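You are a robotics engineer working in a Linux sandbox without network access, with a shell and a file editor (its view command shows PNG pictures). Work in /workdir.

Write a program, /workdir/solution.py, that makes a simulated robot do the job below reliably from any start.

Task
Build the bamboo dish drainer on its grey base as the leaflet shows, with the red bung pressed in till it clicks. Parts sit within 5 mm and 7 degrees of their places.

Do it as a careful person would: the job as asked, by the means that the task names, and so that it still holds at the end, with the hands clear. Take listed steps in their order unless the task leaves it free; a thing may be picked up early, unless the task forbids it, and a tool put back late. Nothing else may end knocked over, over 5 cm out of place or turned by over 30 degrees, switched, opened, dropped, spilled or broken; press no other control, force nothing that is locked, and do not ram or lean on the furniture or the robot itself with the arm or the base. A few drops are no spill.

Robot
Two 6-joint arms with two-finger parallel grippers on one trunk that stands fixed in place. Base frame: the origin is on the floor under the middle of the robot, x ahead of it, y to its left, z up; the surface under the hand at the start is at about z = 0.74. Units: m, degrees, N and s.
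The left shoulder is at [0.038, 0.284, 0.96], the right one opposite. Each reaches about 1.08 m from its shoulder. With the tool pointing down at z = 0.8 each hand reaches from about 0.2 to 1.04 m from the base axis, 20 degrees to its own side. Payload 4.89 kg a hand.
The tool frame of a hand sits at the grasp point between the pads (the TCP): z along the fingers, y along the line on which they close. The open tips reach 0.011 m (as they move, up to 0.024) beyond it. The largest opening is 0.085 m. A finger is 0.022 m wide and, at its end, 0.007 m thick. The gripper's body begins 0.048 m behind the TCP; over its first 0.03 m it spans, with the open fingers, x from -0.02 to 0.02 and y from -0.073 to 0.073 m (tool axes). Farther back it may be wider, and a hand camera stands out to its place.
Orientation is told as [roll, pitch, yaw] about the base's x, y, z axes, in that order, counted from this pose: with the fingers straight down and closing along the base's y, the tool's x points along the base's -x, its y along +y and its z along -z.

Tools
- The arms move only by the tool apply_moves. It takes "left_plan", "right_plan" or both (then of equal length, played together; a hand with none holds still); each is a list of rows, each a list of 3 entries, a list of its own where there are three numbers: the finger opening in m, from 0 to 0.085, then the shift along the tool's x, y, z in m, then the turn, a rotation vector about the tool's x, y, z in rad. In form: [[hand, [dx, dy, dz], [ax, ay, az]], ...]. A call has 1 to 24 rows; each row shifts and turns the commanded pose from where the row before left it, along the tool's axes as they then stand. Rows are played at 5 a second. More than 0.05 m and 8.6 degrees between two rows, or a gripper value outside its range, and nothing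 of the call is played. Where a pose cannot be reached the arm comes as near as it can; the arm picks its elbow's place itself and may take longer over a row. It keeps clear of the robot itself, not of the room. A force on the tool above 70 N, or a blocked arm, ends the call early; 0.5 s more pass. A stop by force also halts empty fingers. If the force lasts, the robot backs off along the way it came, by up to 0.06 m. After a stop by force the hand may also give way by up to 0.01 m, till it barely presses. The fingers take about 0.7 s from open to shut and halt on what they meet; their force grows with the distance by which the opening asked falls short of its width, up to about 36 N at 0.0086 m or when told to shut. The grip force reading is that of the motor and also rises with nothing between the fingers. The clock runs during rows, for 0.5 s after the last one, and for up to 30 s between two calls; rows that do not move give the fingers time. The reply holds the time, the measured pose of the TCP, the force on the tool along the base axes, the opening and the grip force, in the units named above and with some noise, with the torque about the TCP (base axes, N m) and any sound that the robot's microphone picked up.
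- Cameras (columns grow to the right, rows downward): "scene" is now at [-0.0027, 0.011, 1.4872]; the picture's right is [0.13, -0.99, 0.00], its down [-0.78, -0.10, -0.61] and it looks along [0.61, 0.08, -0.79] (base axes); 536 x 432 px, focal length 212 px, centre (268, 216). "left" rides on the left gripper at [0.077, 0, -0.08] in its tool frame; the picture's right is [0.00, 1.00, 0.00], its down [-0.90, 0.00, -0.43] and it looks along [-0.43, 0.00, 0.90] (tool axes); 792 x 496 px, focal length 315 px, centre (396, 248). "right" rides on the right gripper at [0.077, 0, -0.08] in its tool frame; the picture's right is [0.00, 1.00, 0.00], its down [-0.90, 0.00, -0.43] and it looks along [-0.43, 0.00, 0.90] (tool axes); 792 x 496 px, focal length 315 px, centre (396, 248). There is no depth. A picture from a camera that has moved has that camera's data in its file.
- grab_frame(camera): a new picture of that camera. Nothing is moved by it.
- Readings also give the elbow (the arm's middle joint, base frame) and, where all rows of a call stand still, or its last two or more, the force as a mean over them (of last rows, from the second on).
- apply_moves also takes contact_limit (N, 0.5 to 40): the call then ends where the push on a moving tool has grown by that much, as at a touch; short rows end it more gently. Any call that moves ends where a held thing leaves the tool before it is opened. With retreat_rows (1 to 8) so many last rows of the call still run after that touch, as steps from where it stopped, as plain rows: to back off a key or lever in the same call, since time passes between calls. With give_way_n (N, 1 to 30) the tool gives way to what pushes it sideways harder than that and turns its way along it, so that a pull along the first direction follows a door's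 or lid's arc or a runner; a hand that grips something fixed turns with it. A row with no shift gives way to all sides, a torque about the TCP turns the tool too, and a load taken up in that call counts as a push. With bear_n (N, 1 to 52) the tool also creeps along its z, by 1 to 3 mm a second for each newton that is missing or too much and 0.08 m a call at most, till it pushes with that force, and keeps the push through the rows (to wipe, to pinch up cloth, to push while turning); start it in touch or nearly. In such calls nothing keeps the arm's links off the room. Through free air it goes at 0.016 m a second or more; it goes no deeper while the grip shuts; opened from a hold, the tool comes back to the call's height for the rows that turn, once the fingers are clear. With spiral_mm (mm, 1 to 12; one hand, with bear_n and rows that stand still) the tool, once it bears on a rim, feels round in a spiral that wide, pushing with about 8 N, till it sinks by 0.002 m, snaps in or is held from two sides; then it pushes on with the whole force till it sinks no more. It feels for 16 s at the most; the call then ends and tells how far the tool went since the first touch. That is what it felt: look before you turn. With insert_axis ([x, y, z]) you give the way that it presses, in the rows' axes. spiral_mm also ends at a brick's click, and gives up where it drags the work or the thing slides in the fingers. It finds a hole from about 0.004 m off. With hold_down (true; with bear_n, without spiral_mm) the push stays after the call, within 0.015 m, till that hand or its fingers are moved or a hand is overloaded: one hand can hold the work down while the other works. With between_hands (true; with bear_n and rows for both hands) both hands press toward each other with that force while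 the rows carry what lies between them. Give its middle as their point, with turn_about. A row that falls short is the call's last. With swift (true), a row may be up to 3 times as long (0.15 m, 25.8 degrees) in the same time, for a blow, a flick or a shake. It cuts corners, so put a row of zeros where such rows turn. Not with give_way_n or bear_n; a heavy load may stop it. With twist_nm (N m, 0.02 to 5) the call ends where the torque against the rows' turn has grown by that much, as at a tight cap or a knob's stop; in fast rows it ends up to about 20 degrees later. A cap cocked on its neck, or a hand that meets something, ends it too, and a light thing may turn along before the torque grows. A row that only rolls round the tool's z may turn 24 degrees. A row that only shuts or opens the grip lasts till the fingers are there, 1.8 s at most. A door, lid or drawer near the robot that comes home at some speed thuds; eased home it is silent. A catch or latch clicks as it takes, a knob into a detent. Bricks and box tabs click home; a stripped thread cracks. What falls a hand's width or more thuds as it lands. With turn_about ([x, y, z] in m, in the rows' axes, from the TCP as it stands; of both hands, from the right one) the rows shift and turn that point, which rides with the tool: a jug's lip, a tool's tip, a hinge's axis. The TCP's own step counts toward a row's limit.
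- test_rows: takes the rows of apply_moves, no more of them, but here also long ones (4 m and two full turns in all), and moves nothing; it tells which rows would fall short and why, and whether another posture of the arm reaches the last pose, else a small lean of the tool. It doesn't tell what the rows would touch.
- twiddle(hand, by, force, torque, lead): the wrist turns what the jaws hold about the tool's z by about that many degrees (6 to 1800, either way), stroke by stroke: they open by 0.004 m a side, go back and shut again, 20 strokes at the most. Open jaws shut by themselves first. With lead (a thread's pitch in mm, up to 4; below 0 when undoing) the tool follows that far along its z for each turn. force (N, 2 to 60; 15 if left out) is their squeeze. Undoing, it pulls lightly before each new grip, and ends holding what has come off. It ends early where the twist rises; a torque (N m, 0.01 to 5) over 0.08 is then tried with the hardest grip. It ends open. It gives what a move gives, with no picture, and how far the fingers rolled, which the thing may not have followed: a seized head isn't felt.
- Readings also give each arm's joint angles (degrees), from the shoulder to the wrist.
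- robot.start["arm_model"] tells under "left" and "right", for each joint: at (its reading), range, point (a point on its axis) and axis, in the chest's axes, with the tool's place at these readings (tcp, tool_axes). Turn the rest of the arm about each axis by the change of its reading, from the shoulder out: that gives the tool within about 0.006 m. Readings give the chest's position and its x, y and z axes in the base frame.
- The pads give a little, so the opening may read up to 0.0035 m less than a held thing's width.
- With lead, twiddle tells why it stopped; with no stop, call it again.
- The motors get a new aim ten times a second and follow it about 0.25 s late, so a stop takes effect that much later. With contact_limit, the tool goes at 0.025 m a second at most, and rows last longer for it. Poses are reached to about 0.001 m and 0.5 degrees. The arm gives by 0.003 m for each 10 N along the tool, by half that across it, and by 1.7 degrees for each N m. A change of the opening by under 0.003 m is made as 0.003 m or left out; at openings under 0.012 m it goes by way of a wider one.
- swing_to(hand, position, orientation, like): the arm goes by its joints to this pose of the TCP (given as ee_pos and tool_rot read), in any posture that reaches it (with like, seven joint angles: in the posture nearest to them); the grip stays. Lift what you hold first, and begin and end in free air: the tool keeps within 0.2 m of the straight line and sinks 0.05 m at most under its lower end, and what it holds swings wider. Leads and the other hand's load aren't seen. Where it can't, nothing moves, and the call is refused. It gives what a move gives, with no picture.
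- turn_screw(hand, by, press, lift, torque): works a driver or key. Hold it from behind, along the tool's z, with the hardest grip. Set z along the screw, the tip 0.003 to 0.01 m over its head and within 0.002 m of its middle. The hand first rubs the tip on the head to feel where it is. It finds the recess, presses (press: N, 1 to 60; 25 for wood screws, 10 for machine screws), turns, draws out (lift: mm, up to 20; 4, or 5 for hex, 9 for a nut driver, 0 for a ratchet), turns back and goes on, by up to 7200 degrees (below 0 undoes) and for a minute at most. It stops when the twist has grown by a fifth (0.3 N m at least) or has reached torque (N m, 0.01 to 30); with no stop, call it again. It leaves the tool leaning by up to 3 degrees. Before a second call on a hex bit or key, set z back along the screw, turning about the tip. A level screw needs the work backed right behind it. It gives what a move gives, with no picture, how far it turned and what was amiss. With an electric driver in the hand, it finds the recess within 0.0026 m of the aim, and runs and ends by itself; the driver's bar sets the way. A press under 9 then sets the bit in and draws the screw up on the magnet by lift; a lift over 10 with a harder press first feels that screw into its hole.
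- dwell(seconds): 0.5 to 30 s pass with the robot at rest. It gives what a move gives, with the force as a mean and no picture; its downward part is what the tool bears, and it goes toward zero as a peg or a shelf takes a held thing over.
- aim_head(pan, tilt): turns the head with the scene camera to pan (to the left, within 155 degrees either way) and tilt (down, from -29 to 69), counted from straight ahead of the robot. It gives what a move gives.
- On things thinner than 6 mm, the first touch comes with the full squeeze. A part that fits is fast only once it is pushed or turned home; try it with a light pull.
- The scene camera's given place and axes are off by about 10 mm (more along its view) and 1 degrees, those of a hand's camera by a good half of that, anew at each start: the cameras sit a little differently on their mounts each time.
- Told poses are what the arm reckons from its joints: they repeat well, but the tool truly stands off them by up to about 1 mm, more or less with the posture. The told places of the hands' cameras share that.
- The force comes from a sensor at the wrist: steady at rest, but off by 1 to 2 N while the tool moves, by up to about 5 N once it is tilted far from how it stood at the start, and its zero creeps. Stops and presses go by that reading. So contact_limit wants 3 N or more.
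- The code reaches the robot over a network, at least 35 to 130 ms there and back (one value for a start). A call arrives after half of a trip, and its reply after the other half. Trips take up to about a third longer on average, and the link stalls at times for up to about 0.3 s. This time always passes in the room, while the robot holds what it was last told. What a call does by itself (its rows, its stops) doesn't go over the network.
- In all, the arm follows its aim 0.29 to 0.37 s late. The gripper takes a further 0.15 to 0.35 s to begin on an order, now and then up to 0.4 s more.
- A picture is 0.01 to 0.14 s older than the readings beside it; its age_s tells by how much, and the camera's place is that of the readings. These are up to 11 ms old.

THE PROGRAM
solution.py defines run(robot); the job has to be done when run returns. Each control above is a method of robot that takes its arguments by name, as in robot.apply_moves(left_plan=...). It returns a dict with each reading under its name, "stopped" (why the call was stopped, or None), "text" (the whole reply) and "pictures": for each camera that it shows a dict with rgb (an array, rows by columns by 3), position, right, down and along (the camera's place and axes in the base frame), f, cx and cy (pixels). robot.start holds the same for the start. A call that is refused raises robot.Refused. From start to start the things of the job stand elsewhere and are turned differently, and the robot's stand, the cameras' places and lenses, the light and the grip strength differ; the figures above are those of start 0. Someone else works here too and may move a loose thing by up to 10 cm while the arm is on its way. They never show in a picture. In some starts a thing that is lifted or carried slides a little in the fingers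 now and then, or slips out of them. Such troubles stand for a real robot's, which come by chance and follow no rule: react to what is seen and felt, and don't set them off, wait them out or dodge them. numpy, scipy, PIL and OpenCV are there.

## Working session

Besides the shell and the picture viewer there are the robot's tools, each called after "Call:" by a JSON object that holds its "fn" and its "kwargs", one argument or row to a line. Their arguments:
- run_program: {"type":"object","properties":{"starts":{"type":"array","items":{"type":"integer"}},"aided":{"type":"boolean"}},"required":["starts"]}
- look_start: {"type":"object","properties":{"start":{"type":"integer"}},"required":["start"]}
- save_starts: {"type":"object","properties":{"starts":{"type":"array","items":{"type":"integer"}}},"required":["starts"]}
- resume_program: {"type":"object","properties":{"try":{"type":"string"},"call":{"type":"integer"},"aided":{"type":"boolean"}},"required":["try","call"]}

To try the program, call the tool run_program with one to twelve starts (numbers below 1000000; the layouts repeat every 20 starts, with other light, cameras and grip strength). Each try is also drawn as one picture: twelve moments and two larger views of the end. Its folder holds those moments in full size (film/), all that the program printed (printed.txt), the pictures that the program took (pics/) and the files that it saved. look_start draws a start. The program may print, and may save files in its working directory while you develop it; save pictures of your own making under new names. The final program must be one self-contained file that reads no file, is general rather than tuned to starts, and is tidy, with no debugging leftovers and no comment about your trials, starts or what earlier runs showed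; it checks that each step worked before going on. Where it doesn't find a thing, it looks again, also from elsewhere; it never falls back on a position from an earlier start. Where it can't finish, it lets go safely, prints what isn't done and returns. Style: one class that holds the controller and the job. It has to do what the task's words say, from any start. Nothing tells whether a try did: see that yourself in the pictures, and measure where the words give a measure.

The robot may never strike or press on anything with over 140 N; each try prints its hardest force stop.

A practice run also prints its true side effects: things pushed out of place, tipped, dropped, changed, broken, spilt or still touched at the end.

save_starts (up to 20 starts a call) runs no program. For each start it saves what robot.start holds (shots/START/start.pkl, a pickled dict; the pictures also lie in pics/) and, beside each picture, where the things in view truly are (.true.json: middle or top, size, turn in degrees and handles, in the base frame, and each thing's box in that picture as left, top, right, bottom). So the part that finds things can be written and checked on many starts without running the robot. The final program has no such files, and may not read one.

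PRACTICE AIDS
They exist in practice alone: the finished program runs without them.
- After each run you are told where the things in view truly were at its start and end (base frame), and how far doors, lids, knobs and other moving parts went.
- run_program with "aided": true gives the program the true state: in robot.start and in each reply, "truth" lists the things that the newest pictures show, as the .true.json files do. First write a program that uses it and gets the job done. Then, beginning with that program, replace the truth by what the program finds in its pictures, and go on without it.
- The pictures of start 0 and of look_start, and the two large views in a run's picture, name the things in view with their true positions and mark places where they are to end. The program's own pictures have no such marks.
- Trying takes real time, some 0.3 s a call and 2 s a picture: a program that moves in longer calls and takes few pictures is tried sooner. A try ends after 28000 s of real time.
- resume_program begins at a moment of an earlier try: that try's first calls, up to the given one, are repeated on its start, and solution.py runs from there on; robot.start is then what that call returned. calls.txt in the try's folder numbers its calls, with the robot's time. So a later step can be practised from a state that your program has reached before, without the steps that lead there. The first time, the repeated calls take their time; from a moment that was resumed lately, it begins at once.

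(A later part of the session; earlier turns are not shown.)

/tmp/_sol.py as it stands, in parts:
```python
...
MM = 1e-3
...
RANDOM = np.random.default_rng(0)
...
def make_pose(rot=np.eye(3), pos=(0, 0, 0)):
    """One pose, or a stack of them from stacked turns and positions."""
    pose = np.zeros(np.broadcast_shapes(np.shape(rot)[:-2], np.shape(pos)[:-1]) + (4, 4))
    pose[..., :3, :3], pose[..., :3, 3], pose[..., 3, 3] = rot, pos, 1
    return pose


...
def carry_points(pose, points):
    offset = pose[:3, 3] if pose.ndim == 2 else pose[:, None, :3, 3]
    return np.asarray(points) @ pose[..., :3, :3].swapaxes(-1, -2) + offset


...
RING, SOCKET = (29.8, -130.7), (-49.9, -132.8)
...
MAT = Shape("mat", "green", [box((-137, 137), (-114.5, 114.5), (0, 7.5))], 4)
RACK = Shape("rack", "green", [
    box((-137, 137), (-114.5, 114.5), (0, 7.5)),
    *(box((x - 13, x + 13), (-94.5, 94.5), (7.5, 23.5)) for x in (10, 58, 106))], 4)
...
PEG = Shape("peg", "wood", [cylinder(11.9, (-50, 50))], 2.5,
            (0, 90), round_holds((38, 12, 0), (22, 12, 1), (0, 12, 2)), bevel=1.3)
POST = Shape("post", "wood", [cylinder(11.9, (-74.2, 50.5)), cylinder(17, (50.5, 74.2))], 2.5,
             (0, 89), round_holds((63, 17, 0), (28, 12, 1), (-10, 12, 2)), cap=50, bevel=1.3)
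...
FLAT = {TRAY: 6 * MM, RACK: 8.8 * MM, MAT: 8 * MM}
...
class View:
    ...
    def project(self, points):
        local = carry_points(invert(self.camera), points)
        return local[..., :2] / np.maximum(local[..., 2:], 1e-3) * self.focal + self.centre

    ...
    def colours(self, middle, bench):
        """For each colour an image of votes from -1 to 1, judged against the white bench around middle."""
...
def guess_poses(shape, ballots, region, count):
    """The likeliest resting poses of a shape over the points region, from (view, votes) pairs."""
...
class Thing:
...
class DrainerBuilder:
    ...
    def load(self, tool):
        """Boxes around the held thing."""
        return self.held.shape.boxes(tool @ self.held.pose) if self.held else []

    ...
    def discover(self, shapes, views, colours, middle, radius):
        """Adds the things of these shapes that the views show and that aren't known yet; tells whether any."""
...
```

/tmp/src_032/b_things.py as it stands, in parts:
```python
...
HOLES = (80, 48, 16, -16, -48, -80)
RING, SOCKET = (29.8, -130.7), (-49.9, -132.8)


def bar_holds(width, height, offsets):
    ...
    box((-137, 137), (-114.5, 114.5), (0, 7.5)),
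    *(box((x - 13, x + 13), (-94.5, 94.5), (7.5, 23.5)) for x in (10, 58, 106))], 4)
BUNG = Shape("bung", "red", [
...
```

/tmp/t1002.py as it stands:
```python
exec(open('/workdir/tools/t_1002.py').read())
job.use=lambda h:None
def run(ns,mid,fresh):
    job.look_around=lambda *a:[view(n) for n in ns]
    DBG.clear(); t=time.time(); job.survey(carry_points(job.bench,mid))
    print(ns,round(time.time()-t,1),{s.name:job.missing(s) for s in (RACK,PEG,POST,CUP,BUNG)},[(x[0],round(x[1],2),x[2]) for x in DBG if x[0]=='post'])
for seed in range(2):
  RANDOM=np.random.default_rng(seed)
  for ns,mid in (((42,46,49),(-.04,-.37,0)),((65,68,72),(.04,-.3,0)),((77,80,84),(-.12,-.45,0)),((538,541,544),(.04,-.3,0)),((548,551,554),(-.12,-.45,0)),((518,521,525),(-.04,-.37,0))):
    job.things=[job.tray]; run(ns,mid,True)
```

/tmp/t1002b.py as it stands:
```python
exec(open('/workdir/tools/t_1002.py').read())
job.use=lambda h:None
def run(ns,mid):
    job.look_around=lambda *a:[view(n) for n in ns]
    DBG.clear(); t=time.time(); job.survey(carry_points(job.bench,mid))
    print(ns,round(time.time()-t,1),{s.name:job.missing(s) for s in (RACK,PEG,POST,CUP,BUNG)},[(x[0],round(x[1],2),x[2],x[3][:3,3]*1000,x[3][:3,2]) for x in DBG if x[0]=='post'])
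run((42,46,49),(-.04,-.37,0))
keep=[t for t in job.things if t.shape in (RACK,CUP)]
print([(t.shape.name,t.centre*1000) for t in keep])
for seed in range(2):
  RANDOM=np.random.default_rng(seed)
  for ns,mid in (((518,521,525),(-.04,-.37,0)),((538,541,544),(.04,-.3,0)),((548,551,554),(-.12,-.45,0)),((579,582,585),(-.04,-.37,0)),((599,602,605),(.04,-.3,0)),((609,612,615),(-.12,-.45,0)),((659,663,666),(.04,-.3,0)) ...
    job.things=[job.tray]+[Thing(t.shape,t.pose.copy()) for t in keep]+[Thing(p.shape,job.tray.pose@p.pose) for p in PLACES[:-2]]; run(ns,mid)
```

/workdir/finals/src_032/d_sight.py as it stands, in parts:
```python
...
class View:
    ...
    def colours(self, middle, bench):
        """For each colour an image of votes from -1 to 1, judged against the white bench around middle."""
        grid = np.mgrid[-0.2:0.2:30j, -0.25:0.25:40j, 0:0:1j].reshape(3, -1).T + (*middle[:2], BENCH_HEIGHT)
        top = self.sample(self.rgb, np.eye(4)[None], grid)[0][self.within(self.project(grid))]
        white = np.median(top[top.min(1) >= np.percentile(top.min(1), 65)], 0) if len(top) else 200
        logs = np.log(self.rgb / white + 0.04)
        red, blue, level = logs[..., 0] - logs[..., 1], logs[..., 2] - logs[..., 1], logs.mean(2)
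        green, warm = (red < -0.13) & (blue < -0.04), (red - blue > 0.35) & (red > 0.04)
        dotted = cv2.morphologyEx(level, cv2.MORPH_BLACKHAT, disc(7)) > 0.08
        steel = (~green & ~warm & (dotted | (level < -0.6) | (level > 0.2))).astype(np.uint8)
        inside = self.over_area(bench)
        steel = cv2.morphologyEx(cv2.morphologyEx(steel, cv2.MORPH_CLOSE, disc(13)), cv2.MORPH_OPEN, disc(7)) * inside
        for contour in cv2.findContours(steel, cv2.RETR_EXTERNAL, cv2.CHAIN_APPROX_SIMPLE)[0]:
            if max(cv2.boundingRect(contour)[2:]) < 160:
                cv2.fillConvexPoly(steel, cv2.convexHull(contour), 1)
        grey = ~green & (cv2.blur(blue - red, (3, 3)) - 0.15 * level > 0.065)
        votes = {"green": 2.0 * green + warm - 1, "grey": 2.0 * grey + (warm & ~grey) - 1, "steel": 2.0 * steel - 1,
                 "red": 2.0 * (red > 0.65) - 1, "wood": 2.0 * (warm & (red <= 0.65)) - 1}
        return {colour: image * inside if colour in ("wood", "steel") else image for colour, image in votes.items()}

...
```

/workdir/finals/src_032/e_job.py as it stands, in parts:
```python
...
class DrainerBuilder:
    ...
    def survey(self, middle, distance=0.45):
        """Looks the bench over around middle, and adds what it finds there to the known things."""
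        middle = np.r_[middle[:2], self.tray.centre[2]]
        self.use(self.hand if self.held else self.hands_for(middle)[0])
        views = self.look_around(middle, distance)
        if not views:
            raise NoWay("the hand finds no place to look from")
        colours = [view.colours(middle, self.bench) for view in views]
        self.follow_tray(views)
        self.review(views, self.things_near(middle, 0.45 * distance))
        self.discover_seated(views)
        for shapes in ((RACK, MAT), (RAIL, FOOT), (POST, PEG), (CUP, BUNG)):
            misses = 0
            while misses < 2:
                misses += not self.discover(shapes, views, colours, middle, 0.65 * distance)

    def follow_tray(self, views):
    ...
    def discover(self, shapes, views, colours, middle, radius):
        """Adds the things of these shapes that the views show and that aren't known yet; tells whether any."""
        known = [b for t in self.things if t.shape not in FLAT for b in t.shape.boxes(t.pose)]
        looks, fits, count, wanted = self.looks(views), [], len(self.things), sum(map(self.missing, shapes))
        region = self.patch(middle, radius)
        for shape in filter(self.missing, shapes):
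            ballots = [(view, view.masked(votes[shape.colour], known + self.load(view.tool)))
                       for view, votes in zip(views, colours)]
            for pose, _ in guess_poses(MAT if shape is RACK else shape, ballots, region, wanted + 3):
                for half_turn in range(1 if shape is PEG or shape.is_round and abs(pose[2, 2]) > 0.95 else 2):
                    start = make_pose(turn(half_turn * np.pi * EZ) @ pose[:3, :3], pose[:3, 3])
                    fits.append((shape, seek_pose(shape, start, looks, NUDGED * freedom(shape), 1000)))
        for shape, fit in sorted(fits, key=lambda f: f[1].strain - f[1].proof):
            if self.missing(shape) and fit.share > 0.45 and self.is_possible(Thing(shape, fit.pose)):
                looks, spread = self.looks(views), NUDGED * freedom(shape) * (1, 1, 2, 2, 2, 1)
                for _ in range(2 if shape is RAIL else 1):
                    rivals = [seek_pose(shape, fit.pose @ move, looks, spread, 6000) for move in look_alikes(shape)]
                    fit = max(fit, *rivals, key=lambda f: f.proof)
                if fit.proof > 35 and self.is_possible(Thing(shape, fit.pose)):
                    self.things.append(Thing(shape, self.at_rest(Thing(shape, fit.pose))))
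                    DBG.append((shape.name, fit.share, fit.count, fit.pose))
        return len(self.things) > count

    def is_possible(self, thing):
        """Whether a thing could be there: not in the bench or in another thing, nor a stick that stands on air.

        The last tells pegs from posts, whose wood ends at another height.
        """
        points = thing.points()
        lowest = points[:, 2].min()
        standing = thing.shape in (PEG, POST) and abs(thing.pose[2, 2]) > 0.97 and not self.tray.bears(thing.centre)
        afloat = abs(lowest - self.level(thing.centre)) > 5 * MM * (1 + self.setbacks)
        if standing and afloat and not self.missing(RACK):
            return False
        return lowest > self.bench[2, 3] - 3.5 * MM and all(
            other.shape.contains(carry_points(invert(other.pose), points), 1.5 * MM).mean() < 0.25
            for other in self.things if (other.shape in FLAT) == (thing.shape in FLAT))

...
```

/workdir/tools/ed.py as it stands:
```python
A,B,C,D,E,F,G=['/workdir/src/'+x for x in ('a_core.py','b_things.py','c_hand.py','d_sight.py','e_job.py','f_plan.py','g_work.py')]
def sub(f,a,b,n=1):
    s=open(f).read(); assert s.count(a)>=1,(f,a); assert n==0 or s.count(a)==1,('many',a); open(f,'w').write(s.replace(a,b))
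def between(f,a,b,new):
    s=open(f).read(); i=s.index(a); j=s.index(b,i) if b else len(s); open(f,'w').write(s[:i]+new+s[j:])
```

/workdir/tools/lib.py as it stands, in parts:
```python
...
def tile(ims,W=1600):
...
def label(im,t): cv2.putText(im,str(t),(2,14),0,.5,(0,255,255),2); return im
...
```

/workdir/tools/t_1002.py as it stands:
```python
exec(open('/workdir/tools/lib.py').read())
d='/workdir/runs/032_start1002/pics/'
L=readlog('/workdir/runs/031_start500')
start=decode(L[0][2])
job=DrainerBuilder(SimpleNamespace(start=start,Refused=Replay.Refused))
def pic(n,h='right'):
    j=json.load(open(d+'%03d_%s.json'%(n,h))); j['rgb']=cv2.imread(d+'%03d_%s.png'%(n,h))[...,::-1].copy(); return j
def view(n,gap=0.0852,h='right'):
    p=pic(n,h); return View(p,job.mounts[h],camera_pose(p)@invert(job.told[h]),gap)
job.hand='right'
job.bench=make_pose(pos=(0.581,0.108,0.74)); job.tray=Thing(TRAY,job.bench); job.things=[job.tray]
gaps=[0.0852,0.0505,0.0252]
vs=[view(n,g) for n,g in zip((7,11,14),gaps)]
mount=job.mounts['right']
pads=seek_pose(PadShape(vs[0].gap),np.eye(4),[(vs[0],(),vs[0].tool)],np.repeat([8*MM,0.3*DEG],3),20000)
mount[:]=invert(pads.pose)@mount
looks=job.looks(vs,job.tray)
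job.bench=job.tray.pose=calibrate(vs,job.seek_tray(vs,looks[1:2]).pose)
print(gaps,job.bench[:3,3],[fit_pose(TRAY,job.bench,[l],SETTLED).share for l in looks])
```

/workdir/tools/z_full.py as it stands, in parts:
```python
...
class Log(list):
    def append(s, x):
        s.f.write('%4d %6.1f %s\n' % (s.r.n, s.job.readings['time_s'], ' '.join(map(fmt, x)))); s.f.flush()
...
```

```bash
cd /workdir && cat > /tmp/e.py <<'EOF'
exec(open('/workdir/tools/ed.py').read())
sub(D,'''        """For each colour an image of votes from -1 to 1, judged against the white bench around middle."""
''','''        """For each colour an image of votes from -1 to 1, judged against the white bench around middle.

        Bright light pales the wood, and in glare it may be as white as the bench.
        """
''')
sub(D,'''        green, warm = (red < -0.13) & (blue < -0.04), (red - blue > 0.35) & (red > 0.04)
''','''        green = (red < -0.13) & (blue < -0.04)
        warm = (red - blue > np.clip(0.22 - 0.25 * logs[..., 0], 0.15, 0.35)) & (red > 0.03)
        glare = (self.rgb[..., 0] > 0.98 * self.rgb[..., 0].max()) & ~warm
''')
sub(D,'''"wood": 2.0 * (warm & (red <= 0.65)) - 1}''','''"wood": 2.0 * (warm & (red <= 0.65)) + glare - 1}''')
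EOF
python3 /tmp/e.py; sed -i 's/for seed in range(2)/for seed in range(1)/' /tmp/t1002b.py /tmp/t1002.py; (OMP_NUM_THREADS=1 python3 /tmp/t1002.py > /tmp/o1 &  OMP_NUM_THREADS=1 python3 /tmp/t1002b.py > /tmp/o2; wait); sed 's/np.float64//g;s/array//g' /tmp/o1 /tmp/o2
cat > /tmp/t.py <<'EOF'
exec(open('/workdir/tools/t_1002.py').read())
ims=[]
for ns,mid in (((42,46,49),(-0.04,-0.37,0)),((538,541,544),(0.04,-0.3,0)),((548,551,554),(-0.12,-0.45,0))):
    middle=carry_points(job.bench,mid)
    for n in ns:
        v=view(n); c=v.colours(middle,job.bench)['wood']
        u=v.project(np.array([0.637,-0.31,0.823])).astype(int)+200
        a=cv2.copyMakeBorder(v.rgb[...,::-1].astype('u1'),200,200,200,200,0); b=cv2.copyMakeBorder(np.dstack([(c*127+128).astype('u1')]*3),200,200,200,200,0)
        ims.append(label(np.hstack([cv2.resize(x[u[1]-80:u[1]+80,u[0]-65:u[0]+65][::-1,::-1],None,fx=2,fy=2,interpolation=0) for x in (a,b)]),n))
cv2.imwrite('/workdir/v/a.png',tile(ims))
EOF
python3 /tmp/t.py
```

```text
[0.0852, 0.0505, 0.0252] [0.58 0.11 0.74] [(0.8592271329579085), (0.9195544407922646), (0.8092836251953603)]
(42, 46, 49) 10.8 {'rack': 0, 'peg': 0, 'post': 0, 'cup': 0, 'bung': 0} [('post', (0.91), 318), ('post', (0.86), 318)]
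(65, 68, 72) 9.9 {'rack': 0, 'peg': 0, 'post': 1, 'cup': 0, 'bung': 0} [('post', (0.92), 313)]
(77, 80, 84) 9.5 {'rack': 0, 'peg': 0, 'post': 0, 'cup': 0, 'bung': 1} [('post', (0.88), 242), ('post', (0.83), 296)]
(538, 541, 544) 12.7 {'rack': 0, 'peg': 10, 'post': 0, 'cup': 0, 'bung': 0} [('post', (0.83), 208), ('post', (0.77), 309)]
(548, 551, 554) 5.5 {'rack': 0, 'peg': 9, 'post': 0, 'cup': 0, 'bung': 0} [('post', (0.88), 285)]
(518, 521, 525) 9.5 {'rack': 0, 'peg': 10, 'post': 0, 'cup': 0, 'bung': 0} [('post', (0.86), 318), ('post', (0.8), 247)]
[0.0852, 0.0505, 0.0252] [0.58 0.11 0.74] [(0.8592271329579085), (0.9195544407922646), (0.8092836251953603)]
(42, 46, 49) 10.9 {'rack': 0, 'peg': 0, 'post': 0, 'cup': 0, 'bung': 0} [('post', (0.91), 318, ([ 637.68, -158.29,  823.35]), ([-0.01,  0.  ,  1.  ])), ('post', (0.86), 318, ([ 635.28, -308.21,  823.06]), ([0.01, 0.01, 1.  ]))]
[('rack', ([ 531.17, -231.62,  739.93])), ('cup', ([ 455.65, -156.41,  796.23]))]
(518, 521, 525) 2.4 {'rack': 0, 'peg': 0, 'post': 0, 'cup': 0, 'bung': 0} [('post', (0.86), 318, ([ 638.89, -314.2 ,  823.68]), ([ 0.05, -0.08,  1.  ]))]
(538, 541, 544) 2.3 {'rack': 0, 'peg': 0, 'post': 0, 'cup': 0, 'bung': 0} [('post', (0.77), 309, ([ 638.36, -313.97,  824.16]), ([ 0.05, -0.08,  1.  ]))]
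(548, 551, 554) 2.2 {'rack': 0, 'peg': 0, 'post': 0, 'cup': 0, 'bung': 0} [('post', (0.87), 284, ([ 638.61, -314.25,  824.72]), ([ 0.05, -0.07,  1.  ]))]
(579, 582, 585) 2.2 {'rack': 0, 'peg': 0, 'post': 0, 'cup': 0, 'bung': 0} [('post', (0.86), 318, ([ 638.69, -314.19,  823.57]), ([ 0.05, -0.08,  1.  ]))]
(599, 602, 605) 2.1 {'rack': 0, 'peg': 0, 'post': 0, 'cup': 0, 'bung': 0} [('post', (0.73), 304, ([ 638.26, -313.85,  823.58]), ([ 0.05, -0.08,  1.  ]))]
(609, 612, 615) 2.2 {'rack': 0, 'peg': 0, 'post': 0, 'cup': 0, 'bung': 0} [('post', (0.87), 321, ([ 638.93, -314.43,  823.44]), ([ 0.06, -0.08,  1.  ]))]
(659, 663, 666) 2.3 {'rack': 0, 'peg': 0, 'post': 1, 'cup': 0, 'bung': 0} []
(721, 724, 727) 2.3 {'rack': 0, 'peg': 0, 'post': 0, 'cup': 0, 'bung': 0} [('post', (0.79), 314, ([ 638.78, -314.14,  822.48]), ([ 0.06, -0.09,  0.99]))]
[0.0852, 0.0505, 0.0252] [0.58 0.11 0.74] [np.float64(0.8592271329579085), np.float64(0.9195544407922646), np.float64(0.8092836251953603)]
```

View /workdir/v/a.png

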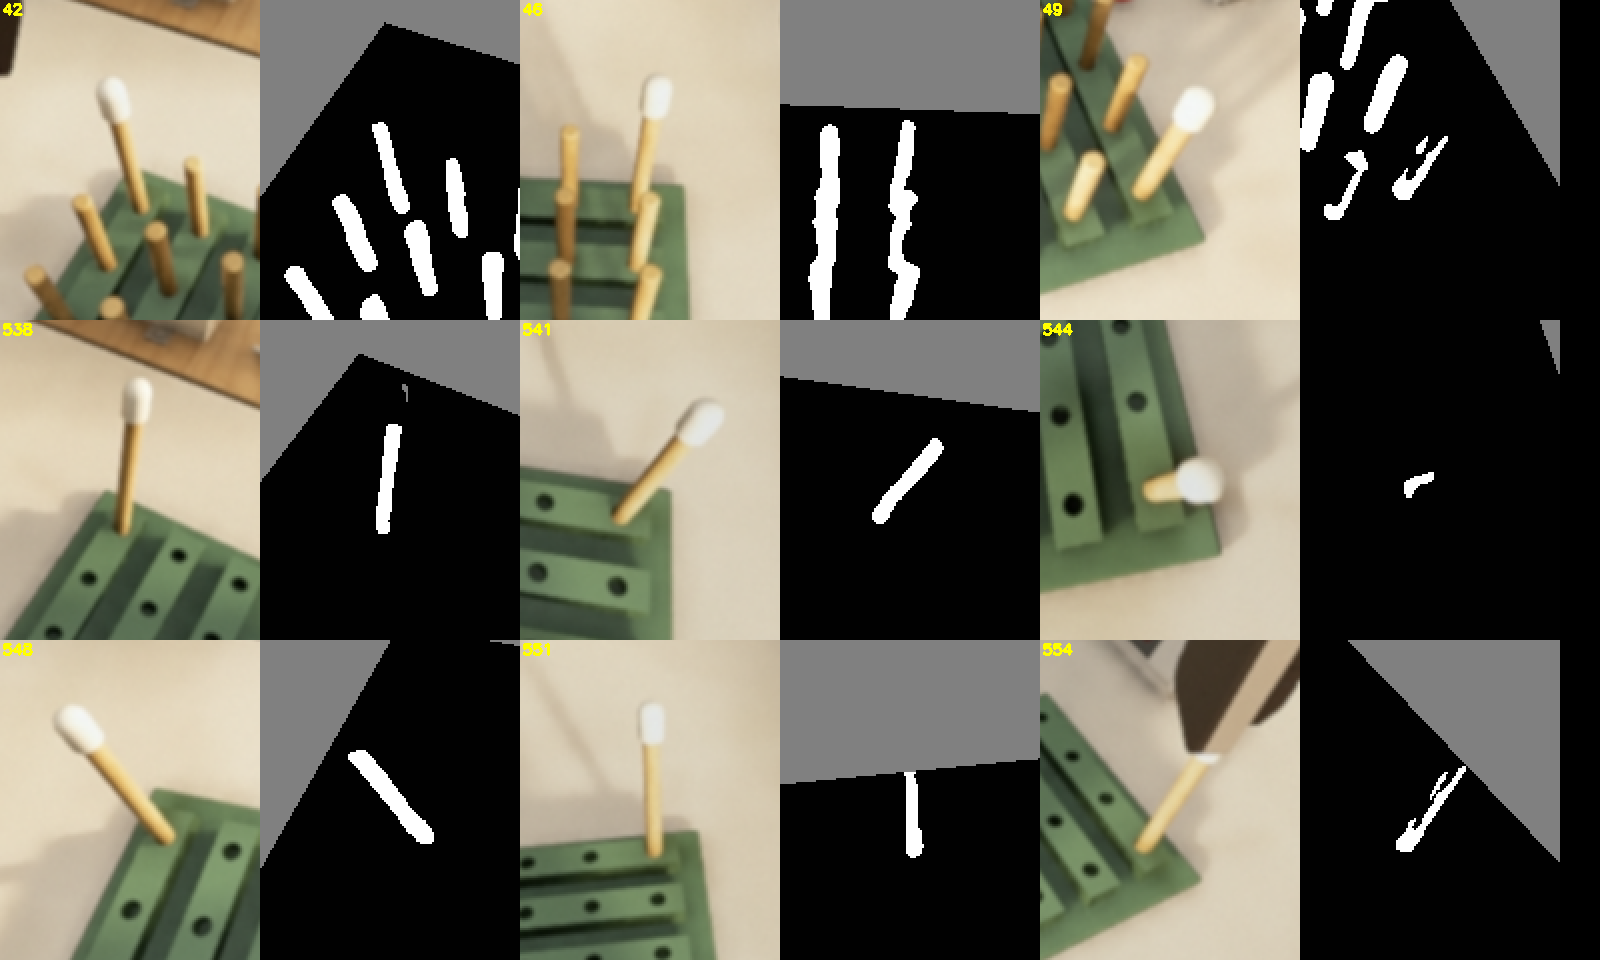

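```bash
cd /workdir && cat > /tmp/t.py <<'EOF'
exec(open('/workdir/tools/t_1002.py').read())
for n in (46,49,72,544,551,554,666):
    v=view(n); P=np.array([0.6355,-0.308,0.80]) if n<400 else np.array([0.6377,-0.3123,0.80])
    u=v.project(P).round().astype(int)
    print(n,v.rgb[u[1],u[0]],'max',v.rgb.reshape(-1,3).max(0),np.percentile(v.rgb[...,0],[90,99,99.9]))
D=pickle.load(open('/tmp/wood.pkl','rb'))
W=np.vstack([np.c_[x[3],np.log(x[3]/x[2]+.04)] for x in D if x[1]!='bench']); Bn=np.vstack([np.c_[x[3],np.log(x[3]/x[2]+.04)] for x in D if x[1]=='bench'])
def warm(X): return (X[:,3]-X[:,5]>np.clip(.22-.25*X[:,3],.15,.35))&(X[:,3]-X[:,4]>.03)
def old(X): return (X[:,3]-X[:,5]>.35)&(X[:,3]-X[:,4]>.04)
for lo in (0,100,150,200,220,230,235,240,245,250):
    hi={0:100,100:150,150:200,200:220,220:230}.get(lo,lo+5)
    a=W[(W[:,0]>=lo)&(W[:,0]<hi+.01)]; b=Bn[(Bn[:,0]>=lo)&(Bn[:,0]<hi+.01)]
    print(lo,hi,'wood',len(a),old(a).mean().round(3),warm(a).mean().round(3),'bench',len(b),old(b).mean().round(4),warm(b).mean().round(4))
EOF
python3 /tmp/t.py 2>&1 | grep -v Warn
```

```text
[0.0852, 0.0505, 0.0252] [0.58 0.11 0.74] [np.float64(0.8592271329579085), np.float64(0.9195544407922646), np.float64(0.8092836251953603)]
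46 [232.87 204.97 138.35] max [250.21 252.77 249.41] [226.11 244.83 248.19]
49 [245.34 227.21 172.78] max [254.98 254.98 254.97] [234.14 247.97 249.75]
72 [228.2  215.44 171.6 ] max [238.   237.33 231.93] [218.28 229.36 231.41]
544 [225.58 210.27 163.54] max [233.42 230.65 228.37] [214.59 225.59 227.58]
551 [224.66 200.35 138.7 ] max [238.83 240.3  235.17] [213.61 230.85 236.94]
554 [231.7  213.69 161.95] max [241.38 242.4  238.63] [218.61 232.39 238.84]
666 [235.97 237.6  227.85] max [238.65 238.63 230.88] [218.97 234.3  236.66]
0 100 wood 19565 0.987 0.989 bench 6098 0.3565 0.3565
100 150 wood 17229 0.968 0.973 bench 24394 0.0009 0.0009
150 200 wood 6153 0.969 0.97 bench 93887 0.0 0.0
200 220 wood 1009 0.983 0.991 bench 26531 0.0 0.0
220 230 wood 324 0.917 0.951 bench 5317 0.0 0.0
230 235 wood 131 0.802 0.893 bench 1654 0.0 0.0
235 240 wood 89 0.876 0.944 bench 1333 0.0 0.0
240 245 wood 95 0.842 0.937 bench 931 0.0 0.0
245 250 wood 109 0.771 0.798 bench 629 0.0 0.0
250 255 wood 146 0.76 0.842 bench 1611 0.0 0.0
```

```bash
cd /workdir && cat > /tmp/e.py <<'EOF'
exec(open('/workdir/tools/ed.py').read())
sub(D,'''        glare = (self.rgb[..., 0] > 0.98 * self.rgb[..., 0].max()) & ~warm
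''','''        glare = (self.rgb[..., 0] > 0.975 * np.percentile(self.rgb[..., 0], 99.5)) & ~warm
''')
sub(B,'''RING, SOCKET = (29.8, -130.7), (-49.9, -132.8)
''','''RING, SOCKET = (29.8, -130.7), (-49.9, -132.8)
RACK_XS, RACK_YS = (10, 58, 106), (-75, -25, 25, 75)
''')
sub(B,"(7.5, 23.5)) for x in (10, 58, 106))], 4)","(7.5, 23.5)) for x in RACK_XS)], 4)")
sub(E,'''        """Looks the bench over around middle, and adds what it finds there to the known things."""
''','''        """Looks the bench over around middle, and adds what it finds there to the known things.

        After a miss the colours of one view are left out, as they may be spoilt or hidden there.
        """
''')
sub(E,'''        colours = [view.colours(middle, self.bench) for view in views]
''','''        colours = [(view, view.colours(middle, self.bench)) for view in views]
''')
sub(E,'''                misses += not self.discover(shapes, views, colours, middle, 0.65 * distance)
''','''                some = [colours[k] for k in RANDOM.permutation(len(views))[:max(len(views) - misses, 2)]]
                misses += not self.discover(shapes, views, some, middle, 0.65 * distance)
''')
sub(E,'''                       for view, votes in zip(views, colours)]
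            for pose, _ in guess_poses(MAT if shape is RACK else shape, ballots, region, wanted + 3):
''','''                       for view, votes in colours]
            guesses = [pose for pose, _ in guess_poses(MAT if shape is RACK else shape, ballots, region, wanted + 3)]
            for pose in guesses + self.racked(shape):
''')
sub(E,'''    def is_possible(self, thing):
''','''    def racked(self, shape):
        """The poses that a peg or post would have in those holes of the rack that aren't known to be taken."""
        racks = [thing for thing in self.things if thing.shape is RACK and shape in (PEG, POST)]
        poses = [rack.pose @ make_pose(pos=(x * MM, y * MM, FLAT[RACK] - shape.low[2]))
                 for rack, x, y in itertools.product(racks, RACK_XS, RACK_YS)]
        return [pose for pose in poses if self.is_possible(Thing(shape, pose))]

    def is_possible(self, thing):
''')
EOF
python3 /tmp/e.py; sed -i 's/for seed in range(1)/for seed in range(2)/' /tmp/t1002b.py; (OMP_NUM_THREADS=1 python3 /tmp/t1002.py > /tmp/o1 &  OMP_NUM_THREADS=1 python3 /tmp/t1002b.py > /tmp/o2; wait); sed 's/np.float64//g;s/array//g' /tmp/o1 /tmp/o2
```

```text
[0.0852, 0.0505, 0.0252] [0.58 0.11 0.74] [(0.8592271329579085), (0.9195544407922646), (0.8092836251953603)]
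(42, 46, 49) 11.3 {'rack': 0, 'peg': 0, 'post': 0, 'cup': 0, 'bung': 0} [('post', (0.91), 318), ('post', (0.86), 318)]
(65, 68, 72) 10.5 {'rack': 0, 'peg': 0, 'post': 0, 'cup': 0, 'bung': 0} [('post', (0.92), 312), ('post', (0.77), 307)]
(77, 80, 84) 9.6 {'rack': 0, 'peg': 0, 'post': 0, 'cup': 0, 'bung': 1} [('post', (0.83), 298), ('post', (0.86), 259)]
(538, 541, 544) 23.4 {'rack': 0, 'peg': 10, 'post': 0, 'cup': 0, 'bung': 0} [('post', (0.78), 308), ('post', (0.84), 209)]
(548, 551, 554) 8.4 {'rack': 0, 'peg': 9, 'post': 0, 'cup': 0, 'bung': 0} [('post', (0.87), 284)]
(518, 521, 525) 14.5 {'rack': 0, 'peg': 10, 'post': 0, 'cup': 0, 'bung': 0} [('post', (0.85), 318), ('post', (0.8), 255)]
[0.0852, 0.0505, 0.0252] [0.58 0.11 0.74] [(0.8592271329579085), (0.9195544407922646), (0.8092836251953603)]
(42, 46, 49) 11.6 {'rack': 0, 'peg': 0, 'post': 0, 'cup': 0, 'bung': 0} [('post', (0.91), 319, ([ 637.68, -158.29,  823.32]), ([-0.01,  0.  ,  1.  ])), ('post', (0.86), 318, ([ 635.2 , -308.2 ,  823.64]), ([0.  , 0.01, 1.  ]))]
[('rack', ([ 531.17, -231.62,  739.92])), ('cup', ([ 455.69, -157.06,  796.23]))]
(518, 521, 525) 3.2 {'rack': 0, 'peg': 0, 'post': 0, 'cup': 0, 'bung': 0} [('post', (0.86), 318, ([ 638.93, -314.17,  823.24]), ([ 0.05, -0.08,  1.  ]))]
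(538, 541, 544) 2.8 {'rack': 0, 'peg': 0, 'post': 0, 'cup': 0, 'bung': 0} [('post', (0.77), 310, ([ 638.41, -313.93,  823.09]), ([ 0.05, -0.08,  1.  ]))]
(548, 551, 554) 3.1 {'rack': 0, 'peg': 0, 'post': 0, 'cup': 0, 'bung': 0} [('post', (0.87), 284, ([ 638.62, -314.25,  824.62]), ([ 0.05, -0.07,  1.  ]))]
(579, 582, 585) 3.0 {'rack': 0, 'peg': 0, 'post': 0, 'cup': 0, 'bung': 0} [('post', (0.87), 319, ([ 638.69, -314.19,  823.57]), ([ 0.05, -0.08,  1.  ]))]
(599, 602, 605) 3.0 {'rack': 0, 'peg': 0, 'post': 0, 'cup': 0, 'bung': 0} [('post', (0.74), 304, ([ 638.26, -313.85,  823.76]), ([ 0.05, -0.08,  1.  ]))]
(609, 612, 615) 2.8 {'rack': 0, 'peg': 0, 'post': 0, 'cup': 0, 'bung': 0} [('post', (0.88), 321, ([ 638.84, -314.47,  823.87]), ([ 0.05, -0.08,  1.  ]))]
(659, 663, 666) 3.7 {'rack': 0, 'peg': 0, 'post': 1, 'cup': 0, 'bung': 0} []
(721, 724, 727) 2.7 {'rack': 0, 'peg': 0, 'post': 0, 'cup': 0, 'bung': 0} [('post', (0.76), 316, ([ 638.68, -314.12,  823.64]), ([ 0.05, -0.08,  1.  ]))]
(518, 521, 525) 3.2 {'rack': 0, 'peg': 0, 'post': 0, 'cup': 0, 'bung': 0} [('post', (0.86), 318, ([ 638.89, -314.2 ,  823.71]), ([ 0.05, -0.08,  1.  ]))]
(538, 541, 544) 2.7 {'rack': 0, 'peg': 0, 'post': 0, 'cup': 0, 'bung': 0} [('post', (0.78), 309, ([ 638.41, -313.95,  823.41]), ([ 0.05, -0.08,  1.  ]))]
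(548, 551, 554) 2.9 {'rack': 0, 'peg': 0, 'post': 0, 'cup': 0, 'bung': 0} [('post', (0.87), 284, ([ 638.61, -314.25,  824.64]), ([ 0.05, -0.07,  1.  ]))]
(579, 582, 585) 3.1 {'rack': 0, 'peg': 0, 'post': 0, 'cup': 0, 'bung': 0} [('post', (0.86), 319, ([ 638.71, -314.18,  823.5 ]), ([ 0.05, -0.08,  1.  ]))]
(599, 602, 605) 3.0 {'rack': 0, 'peg': 0, 'post': 0, 'cup': 0, 'bung': 0} [('post', (0.74), 303, ([ 638.24, -313.86,  824.01]), ([ 0.05, -0.08,  1.  ]))]
(609, 612, 615) 2.9 {'rack': 0, 'peg': 0, 'post': 0, 'cup': 0, 'bung': 0} [('post', (0.88), 321, ([ 638.85, -314.46,  823.86]), ([ 0.05, -0.08,  1.  ]))]
(659, 663, 666) 3.9 {'rack': 0, 'peg': 0, 'post': 1, 'cup': 0, 'bung': 0} []
(721, 724, 727) 2.9 {'rack': 0, 'peg': 0, 'post': 0, 'cup': 0, 'bung': 0} [('post', (0.76), 316, ([ 638.7 , -314.12,  823.27]), ([ 0.05, -0.08,  1.  ]))]
```

```bash
cd /workdir && cat > /tmp/e.py <<'EOF'
exec(open('/workdir/tools/ed.py').read())
sub(E,"guesses + self.racked(shape):","guesses + self.racked(shape, middle, radius):")
between(E,"    def racked(self, shape):","    def is_possible(self, thing):",'''    def racked(self, shape, middle, radius):
        """The poses of a peg or post in those holes of the rack, near middle, that aren't known to be taken."""
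        racks = [thing for thing in self.things if thing.shape is RACK and shape in (PEG, POST)]
        poses = [rack.pose @ make_pose(pos=(x * MM, y * MM, FLAT[RACK] - shape.low[2]))
                 for rack, x, y in itertools.product(racks, RACK_XS, RACK_YS)]
        return [pose for pose in poses
                if np.linalg.norm(pose[:2, 3] - middle[:2]) < radius and self.is_possible(Thing(shape, pose))]

''')
EOF
python3 /tmp/e.py; ls runs | cut -c1-3 | uniq -c | tr '\n' ' '; (OMP_NUM_THREADS=1 timeout 560 python3 tools/t_disc.py 0 1 020 025 031 > /tmp/o1 2>&1 &  OMP_NUM_THREADS=1 timeout 560 python3 tools/t_disc.py 1 1 020 025 031 > /tmp/o2 2>&1; wait); cat /tmp/o1 /tmp/o2 | sort | cut -c1-190
```

```text
      1 002       1 003       1 004       1 005       1 006       2 007      10 008       3 009       4 010       8 011       8 012       8 013       8 014       1 015       1 016       1 017       1 018      12 019       8 020       1 021       1 022       1 023       1 024      12 025       1 026       4 027       3 028       2 029       1 030      12 031      12 032 020s308 39 cal [86, 93] [ 0.3 -0.1  1.3] {} err [1.6 1.  1.2] bun85 cup86 foo90 mat92 peg98 pos94 rac85 rai96 up []
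020s309 39 cal [86, 93] [0.4 0.2 0.4] {} err [1.3 1.5 0.8] bun79 cup75 foo98 mat80 peg99 pos96 rac84 rai97 up [1.0]
020s310 33 cal [86, 91] [-0.7 -0.5 -0.2] {} err [1.4 0.9 0.2] bun93 cup88 foo98 mat89 peg99 pos97 rac83 rai97 up []
020s312 35 cal [84, 93] [0.5 0.5 0.7] {} err [0.9 0.9 0.2] bun80 cup88 foo97 mat90 peg99 pos96 rac86 rai96 up [-0.5]
020s315 39 cal [87, 91] [1.2 0.8 0.5] {} err [1.  0.5 0.9] bun93 cup87 foo97 mat86 peg92 pos97 rac86 rai96 up []
020s317 41 cal [82, 92] [-0.2 -0.1  0.1] {} err [0.7 1.1 0.9] bun92 cup86 foo98 mat91 peg99 pos95 rac87 rai96 up [0.0, 1.0]
020s318 40 cal [89, 92] [1.3 0.3 1. ] {} err [2.9 1.3 1.1] bun89 cup84 foo95 mat95 peg98 pos94 rac83 rai99 up []
020s319 40 cal [86, 90] [-0.9  1.  -0.1] {} err [2.2 1.3 0.8] bun86 cup89 foo97 mat87 peg98 pos94 rac81 rai97 up []
025s400 36 cal [91, 94] [-0.7  0.3 -0. ] {} err [2.  1.8 0.4] bun80 cup81 foo98 mat82 peg99 pos94 rac83 rai97 up [-0.4]
025s401 36 cal [90, 92] [-0.2  0.6  0.2] {} err [0.8 0.9 0.3] bun75 cup82 foo96 mat91 peg97 pos94 rac85 rai99 up [-0.4]
025s402 37 cal [89, 93] [ 0.2 -0.7 -0.4] {} err [0.6 0.6 0.6] bun84 cup88 foo99 mat95 peg98 pos92 rac85 rai98 up []
025s403 42 cal [88, 94] [-0.7 -0.8 -0.1] {} err [0.5 0.6 0.3] bun88 cup90 foo96 mat85 peg98 pos95 rac77 rai97 up []
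025s404 41 cal [84, 92] [ 0.2 -0.  -0.1] {} err [1.6 0.9 0.2] bun89 cup91 foo95 mat85 peg93 pos97 rac83 rai96 up []
025s405 40 cal [86, 90] [-0.2  1.  -0. ] {} err [1.5 1.7 0.2] bun92 cup86 foo96 mat91 peg97 pos95 rac82 rai94 up []
025s406 37 cal [84, 92] [0.  1.  0.1] {} err [2.  2.3 4.1] bun83 cup75 foo96 mat75 peg97 pos92 rac78 rai96 up []
025s407 41 cal [83, 88] [0.9 0.2 0.5] {} err [2.1 1.9 0.6] bun88 cup92 foo93 mat77 peg94 pos97 rac86 rai92 up [-0.4]
025s412 39 cal [87, 92] [1.2 0.9 0.9] {} err [0.8 0.5 0.7] bun81 cup88 foo95 mat92 peg98 pos95 rac83 rai97 up [-0.4]
025s416 37 cal [89, 93] [-0.4 -0.   0.4] {} err [1.  1.3 0.4] bun85 cup80 foo97 mat90 peg99 pos95 rac81 rai96 up []
025s417 36 cal [91, 94] [-0.5 -0.3 -0.2] {} err [0.7 1.4 0.3] bun83 cup75 foo98 mat90 peg98 pos94 rac83 rai96 up [0.0, 1.0]
031s500 37 cal [80, 93] [-0.1 -0.3  0.2] {} err [1.7 1.1 0.1] bun92 cup89 foo99 mat93 peg98 pos95 rac87 rai97 up [-0.4]
031s501 33 cal [87, 90] [-0.1  0.1 -0.5] {} err [1.3 1.  0.2] bun79 cup87 foo95 mat72 peg99 pos96 rac85 rai96 up [-0.4]
031s508 37 cal [83, 91] [-0.8 -0.4 -0.1] {} err [3.1 1.1 0.1] bun80 cup75 foo87 mat90 peg97 pos92 rac83 rai97 up []
031s509 36 cal [86, 93] [-0.4  0.6 -0.3] {} err [1.3 2.1 0.3] bun90 cup88 foo98 mat88 peg99 pos95 rac87 rai97 up [1.0]
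031s510 35 cal [85, 93] [ 0.6 -0.3  1. ] {} err [1.5 0.5 0.7] bun90 cup83 foo98 mat86 peg100 pos97 rac86 rai96 up []
031s511 34 cal [84, 91] [ 0.  -1.  -0.3] {} err [0.9 0.7 0.2] bun82 cup80 foo98 mat99 peg98 pos94 rac85 rai98 up []
031s513 35 cal [79, 92] [ 0.3 -1.8 -0. ] {} err [1.8 0.4 0.3] bun90 cup67 foo97 mat95 peg98 pos94 rac85 rai97 up [0.9]
031s514 32 cal [87, 89] [-0.7  0.4 -0.8] {} err [0.9 0.9 0.4] bun87 cup89 foo96 mat81 peg93 pos97 rac83 rai89 up []
031s515 35 cal [84, 92] [0.5 0.1 0.4] {} err [0.8 1.1 0.5] bun86 cup83 foo95 mat81 peg89 pos96 rac86 rai95 up []
031s517 35 cal [87, 90] [0.4 1.1 0.3] {} err [1.9 0.7 0.9] bun87 cup83 foo98 mat95 peg96 pos91 rac86 rai96 up [0.0, 1.0]
031s518 36 cal [86, 90] [-0.2  0.2 -0.5] {} err [0.8 1.2 0.3] bun92 cup84 foo96 mat90 peg96 pos95 rac84 rai98 up []
```

Call:
{"fn": "save_starts", "kwargs": {
  "starts": [2002,2022,2042,2062,2082,2102,2122,2012,2032,2052,2072,2092,2112,2016,2036,2056,2076,2096,2116,1002]
}}

```text
shots/2002: start.pkl, pics/000_scene.true.json, pics/000_right.true.json, pics/000_left.true.json
shots/2022: start.pkl, pics/000_scene.true.json, pics/000_right.true.json, pics/000_left.true.json
shots/2042: start.pkl, pics/000_scene.true.json, pics/000_right.true.json, pics/000_left.true.json
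shots/2062: start.pkl, pics/000_scene.true.json, pics/000_right.true.json, pics/000_left.true.json
shots/2082: start.pkl, pics/000_scene.true.json, pics/000_right.true.json, pics/000_left.true.json
shots/2102: start.pkl, pics/000_scene.true.json, pics/000_right.true.json, pics/000_left.true.json
shots/2122: start.pkl, pics/000_scene.true.json, pics/000_right.true.json, pics/000_left.true.json
shots/2012: start.pkl, pics/000_scene.true.json, pics/000_right.true.json, pics/000_left.true.json
shots/2032: start.pkl, pics/000_scene.true.json, pics/000_right.true.json, pics/000_left.true.json
shots/2052: start.pkl, pics/000_scene.true.json, pics/000_right.true.json, pics/000_left.true.json
shots/2072: start.pkl, pics/000_scene.true.json, pics/000_right.true.json, pics/000_left.true.json
shots/2092: start.pkl, pics/000_scene.true.json, pics/000_right.true.json, pics/000_left.true.json
shots/2112: start.pkl, pics/000_scene.true.json, pics/000_right.true.json, pics/000_left.true.json
shots/2016: start.pkl, pics/000_scene.true.json, pics/000_right.true.json, pics/000_left.true.json
shots/2036: start.pkl, pics/000_scene.true.json, pics/000_right.true.json, pics/000_left.true.json
shots/2056: start.pkl, pics/000_scene.true.json, pics/000_right.true.json, pics/000_left.true.json
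shots/2076: start.pkl, pics/000_scene.true.json, pics/000_right.true.json, pics/000_left.true.json
shots/2096: start.pkl, pics/000_scene.true.json, pics/000_right.true.json, pics/000_left.true.json
shots/2116: start.pkl, pics/000_scene.true.json, pics/000_right.true.json, pics/000_left.true.json
shots/1002: start.pkl, pics/000_scene.true.json, pics/000_right.true.json, pics/000_left.true.json
```

```bash
cd /workdir; df -h /workdir | tail -1; du -sh runs shots; ls shots | wc -l; ls shots/0 shots/0/pics
```

```text
/dev/vda        252G   12G   70G  14% /
9.1G	runs
173M	shots
40
shots/0:
pics
start.pkl

shots/0/pics:
000_left.json
000_left.png
000_left.true.json
000_right.json
000_right.png
000_right.true.json
000_scene.json
000_scene.png
000_scene.true.json
```

```bash
cd /workdir && cat > tools/lights.py <<'EOF'
import sys,cv2,numpy as np
exec(open('/workdir/tools/lib.py').read())
ims=[]
for k in sys.argv[2:]:
    im=cv2.imread('/workdir/shots/%s/pics/000_%s.png'%(k,sys.argv[1]))[::-1,::-1]
    ims.append(label(cv2.resize(im,(400,250),interpolation=cv2.INTER_AREA),k))
cv2.imwrite('/workdir/v/a.png',tile(ims))
EOF
python3 tools/lights.py right 2 1002 2002 2022 2042 2062 2082 2102 2122 12 2012 2032 2052 2072 2092 16 2016 2036 2056 2076
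```

```text
(no output)
```

View /workdir/v/a.png

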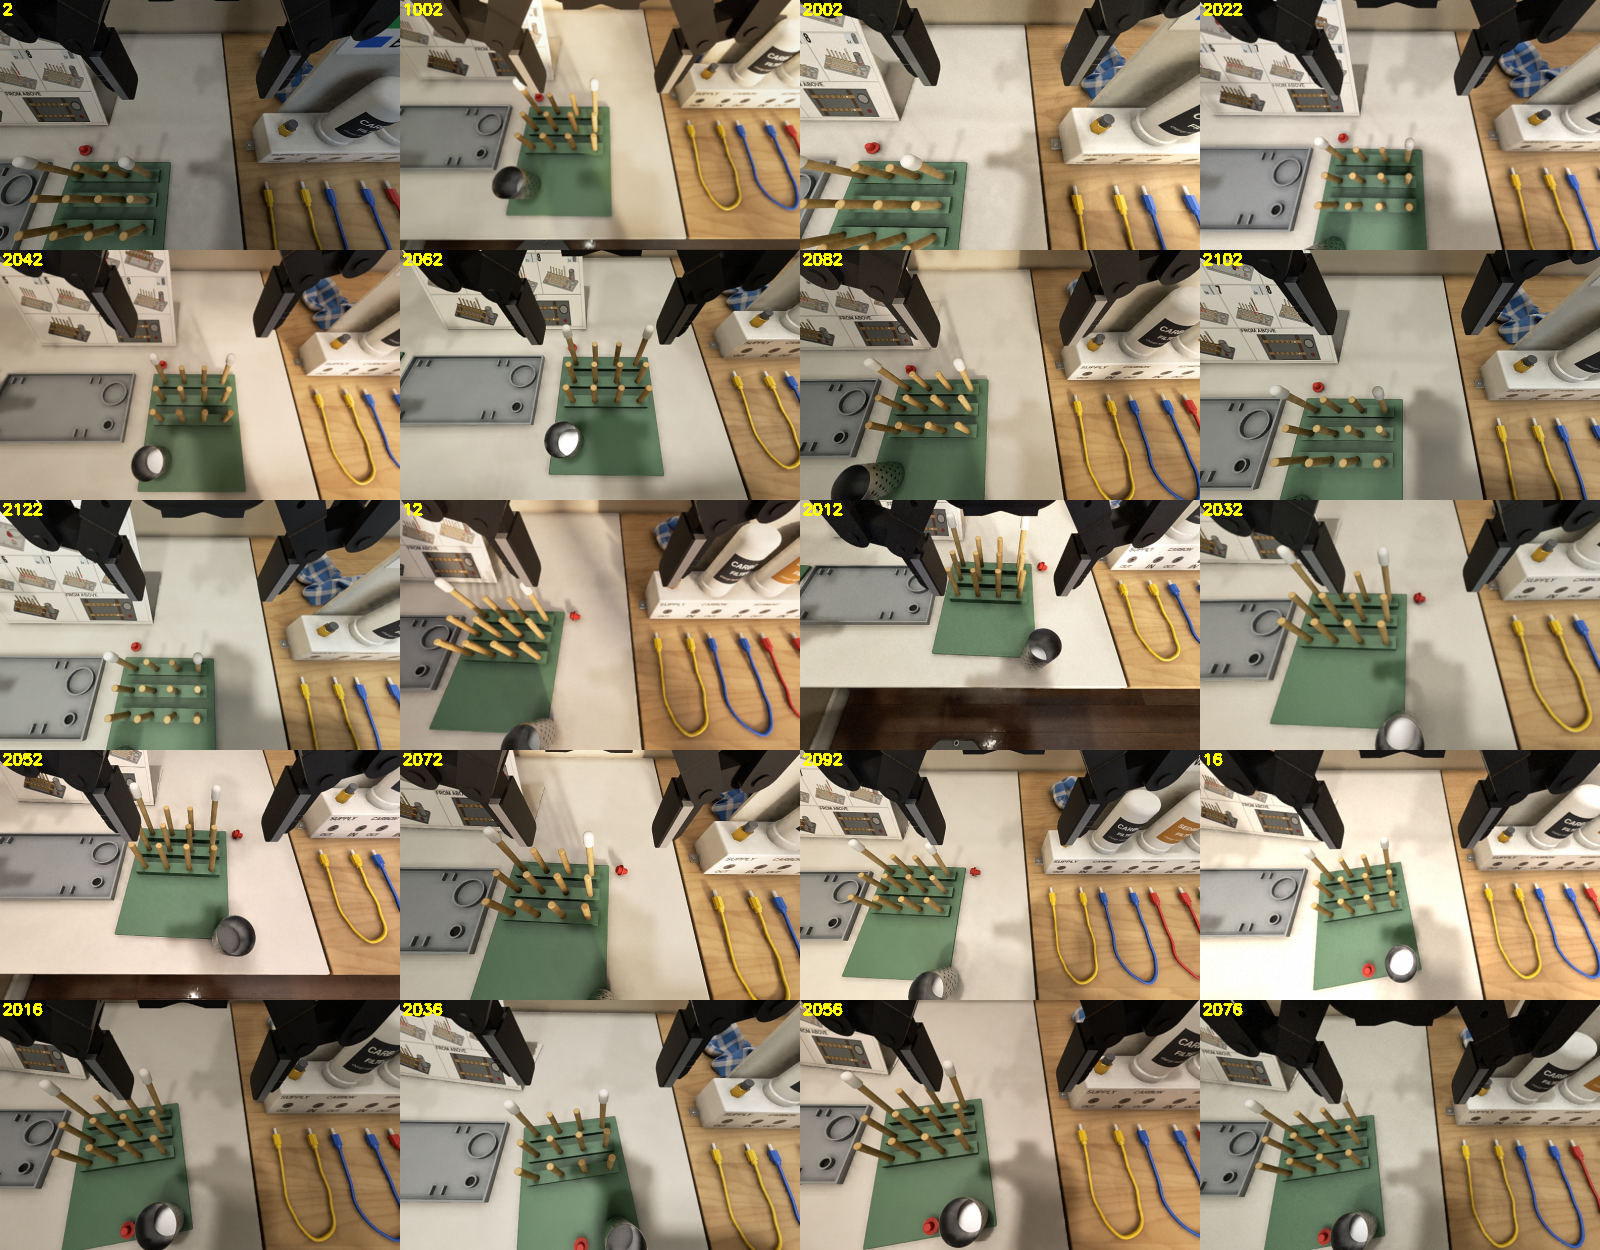

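Call:
{"fn": "save_starts", "kwargs": {
  "starts": [3000,3001,3002,3003,3004,3005,3006,3007,3008,3009,3010,3011,3012,3013,3014,3015,3016,3017,3018,3019]
}}

```text
shots/3000: start.pkl, pics/000_scene.true.json, pics/000_right.true.json, pics/000_left.true.json
shots/3001: start.pkl, pics/000_scene.true.json, pics/000_right.true.json, pics/000_left.true.json
shots/3002: start.pkl, pics/000_scene.true.json, pics/000_right.true.json, pics/000_left.true.json
shots/3003: start.pkl, pics/000_scene.true.json, pics/000_right.true.json, pics/000_left.true.json
shots/3004: start.pkl, pics/000_scene.true.json, pics/000_right.true.json, pics/000_left.true.json
shots/3005: start.pkl, pics/000_scene.true.json, pics/000_right.true.json, pics/000_left.true.json
shots/3006: start.pkl, pics/000_scene.true.json, pics/000_right.true.json, pics/000_left.true.json
shots/3007: start.pkl, pics/000_scene.true.json, pics/000_right.true.json, pics/000_left.true.json
shots/3008: start.pkl, pics/000_scene.true.json, pics/000_right.true.json, pics/000_left.true.json
shots/3009: start.pkl, pics/000_scene.true.json, pics/000_right.true.json, pics/000_left.true.json
shots/3010: start.pkl, pics/000_scene.true.json, pics/000_right.true.json, pics/000_left.true.json
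shots/3011: start.pkl, pics/000_scene.true.json, pics/000_right.true.json, pics/000_left.true.json
shots/3012: start.pkl, pics/000_scene.true.json, pics/000_right.true.json, pics/000_left.true.json
shots/3013: start.pkl, pics/000_scene.true.json, pics/000_right.true.json, pics/000_left.true.json
shots/3014: start.pkl, pics/000_scene.true.json, pics/000_right.true.json, pics/000_left.true.json
shots/3015: start.pkl, pics/000_scene.true.json, pics/000_right.true.json, pics/000_left.true.json
shots/3016: start.pkl, pics/000_scene.true.json, pics/000_right.true.json, pics/000_left.true.json
shots/3017: start.pkl, pics/000_scene.true.json, pics/000_right.true.json, pics/000_left.true.json
shots/3018: start.pkl, pics/000_scene.true.json, pics/000_right.true.json, pics/000_left.true.json
shots/3019: start.pkl, pics/000_scene.true.json, pics/000_right.true.json, pics/000_left.true.json
```

Call:
{"fn": "save_starts", "kwargs": {
  "starts": [3020,3021,3022,3023,3024,3025,3026,3027,3028,3029,3030,3031,3032,3033,3034,3035,3036,3037,3038,3039]
}}

```text
shots/3020: start.pkl, pics/000_scene.true.json, pics/000_right.true.json, pics/000_left.true.json
shots/3021: start.pkl, pics/000_scene.true.json, pics/000_right.true.json, pics/000_left.true.json
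shots/3022: start.pkl, pics/000_scene.true.json, pics/000_right.true.json, pics/000_left.true.json
shots/3023: start.pkl, pics/000_scene.true.json, pics/000_right.true.json, pics/000_left.true.json
shots/3024: start.pkl, pics/000_scene.true.json, pics/000_right.true.json, pics/000_left.true.json
shots/3025: start.pkl, pics/000_scene.true.json, pics/000_right.true.json, pics/000_left.true.json
shots/3026: start.pkl, pics/000_scene.true.json, pics/000_right.true.json, pics/000_left.true.json
shots/3027: start.pkl, pics/000_scene.true.json, pics/000_right.true.json, pics/000_left.true.json
shots/3028: start.pkl, pics/000_scene.true.json, pics/000_right.true.json, pics/000_left.true.json
shots/3029: start.pkl, pics/000_scene.true.json, pics/000_right.true.json, pics/000_left.true.json
shots/3030: start.pkl, pics/000_scene.true.json, pics/000_right.true.json, pics/000_left.true.json
shots/3031: start.pkl, pics/000_scene.true.json, pics/000_right.true.json, pics/000_left.true.json
shots/3032: start.pkl, pics/000_scene.true.json, pics/000_right.true.json, pics/000_left.true.json
shots/3033: start.pkl, pics/000_scene.true.json, pics/000_right.true.json, pics/000_left.true.json
shots/3034: start.pkl, pics/000_scene.true.json, pics/000_right.true.json, pics/000_left.true.json
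shots/3035: start.pkl, pics/000_scene.true.json, pics/000_right.true.json, pics/000_left.true.json
shots/3036: start.pkl, pics/000_scene.true.json, pics/000_right.true.json, pics/000_left.true.json
shots/3037: start.pkl, pics/000_scene.true.json, pics/000_right.true.json, pics/000_left.true.json
shots/3038: start.pkl, pics/000_scene.true.json, pics/000_right.true.json, pics/000_left.true.json
shots/3039: start.pkl, pics/000_scene.true.json, pics/000_right.true.json, pics/000_left.true.json
```

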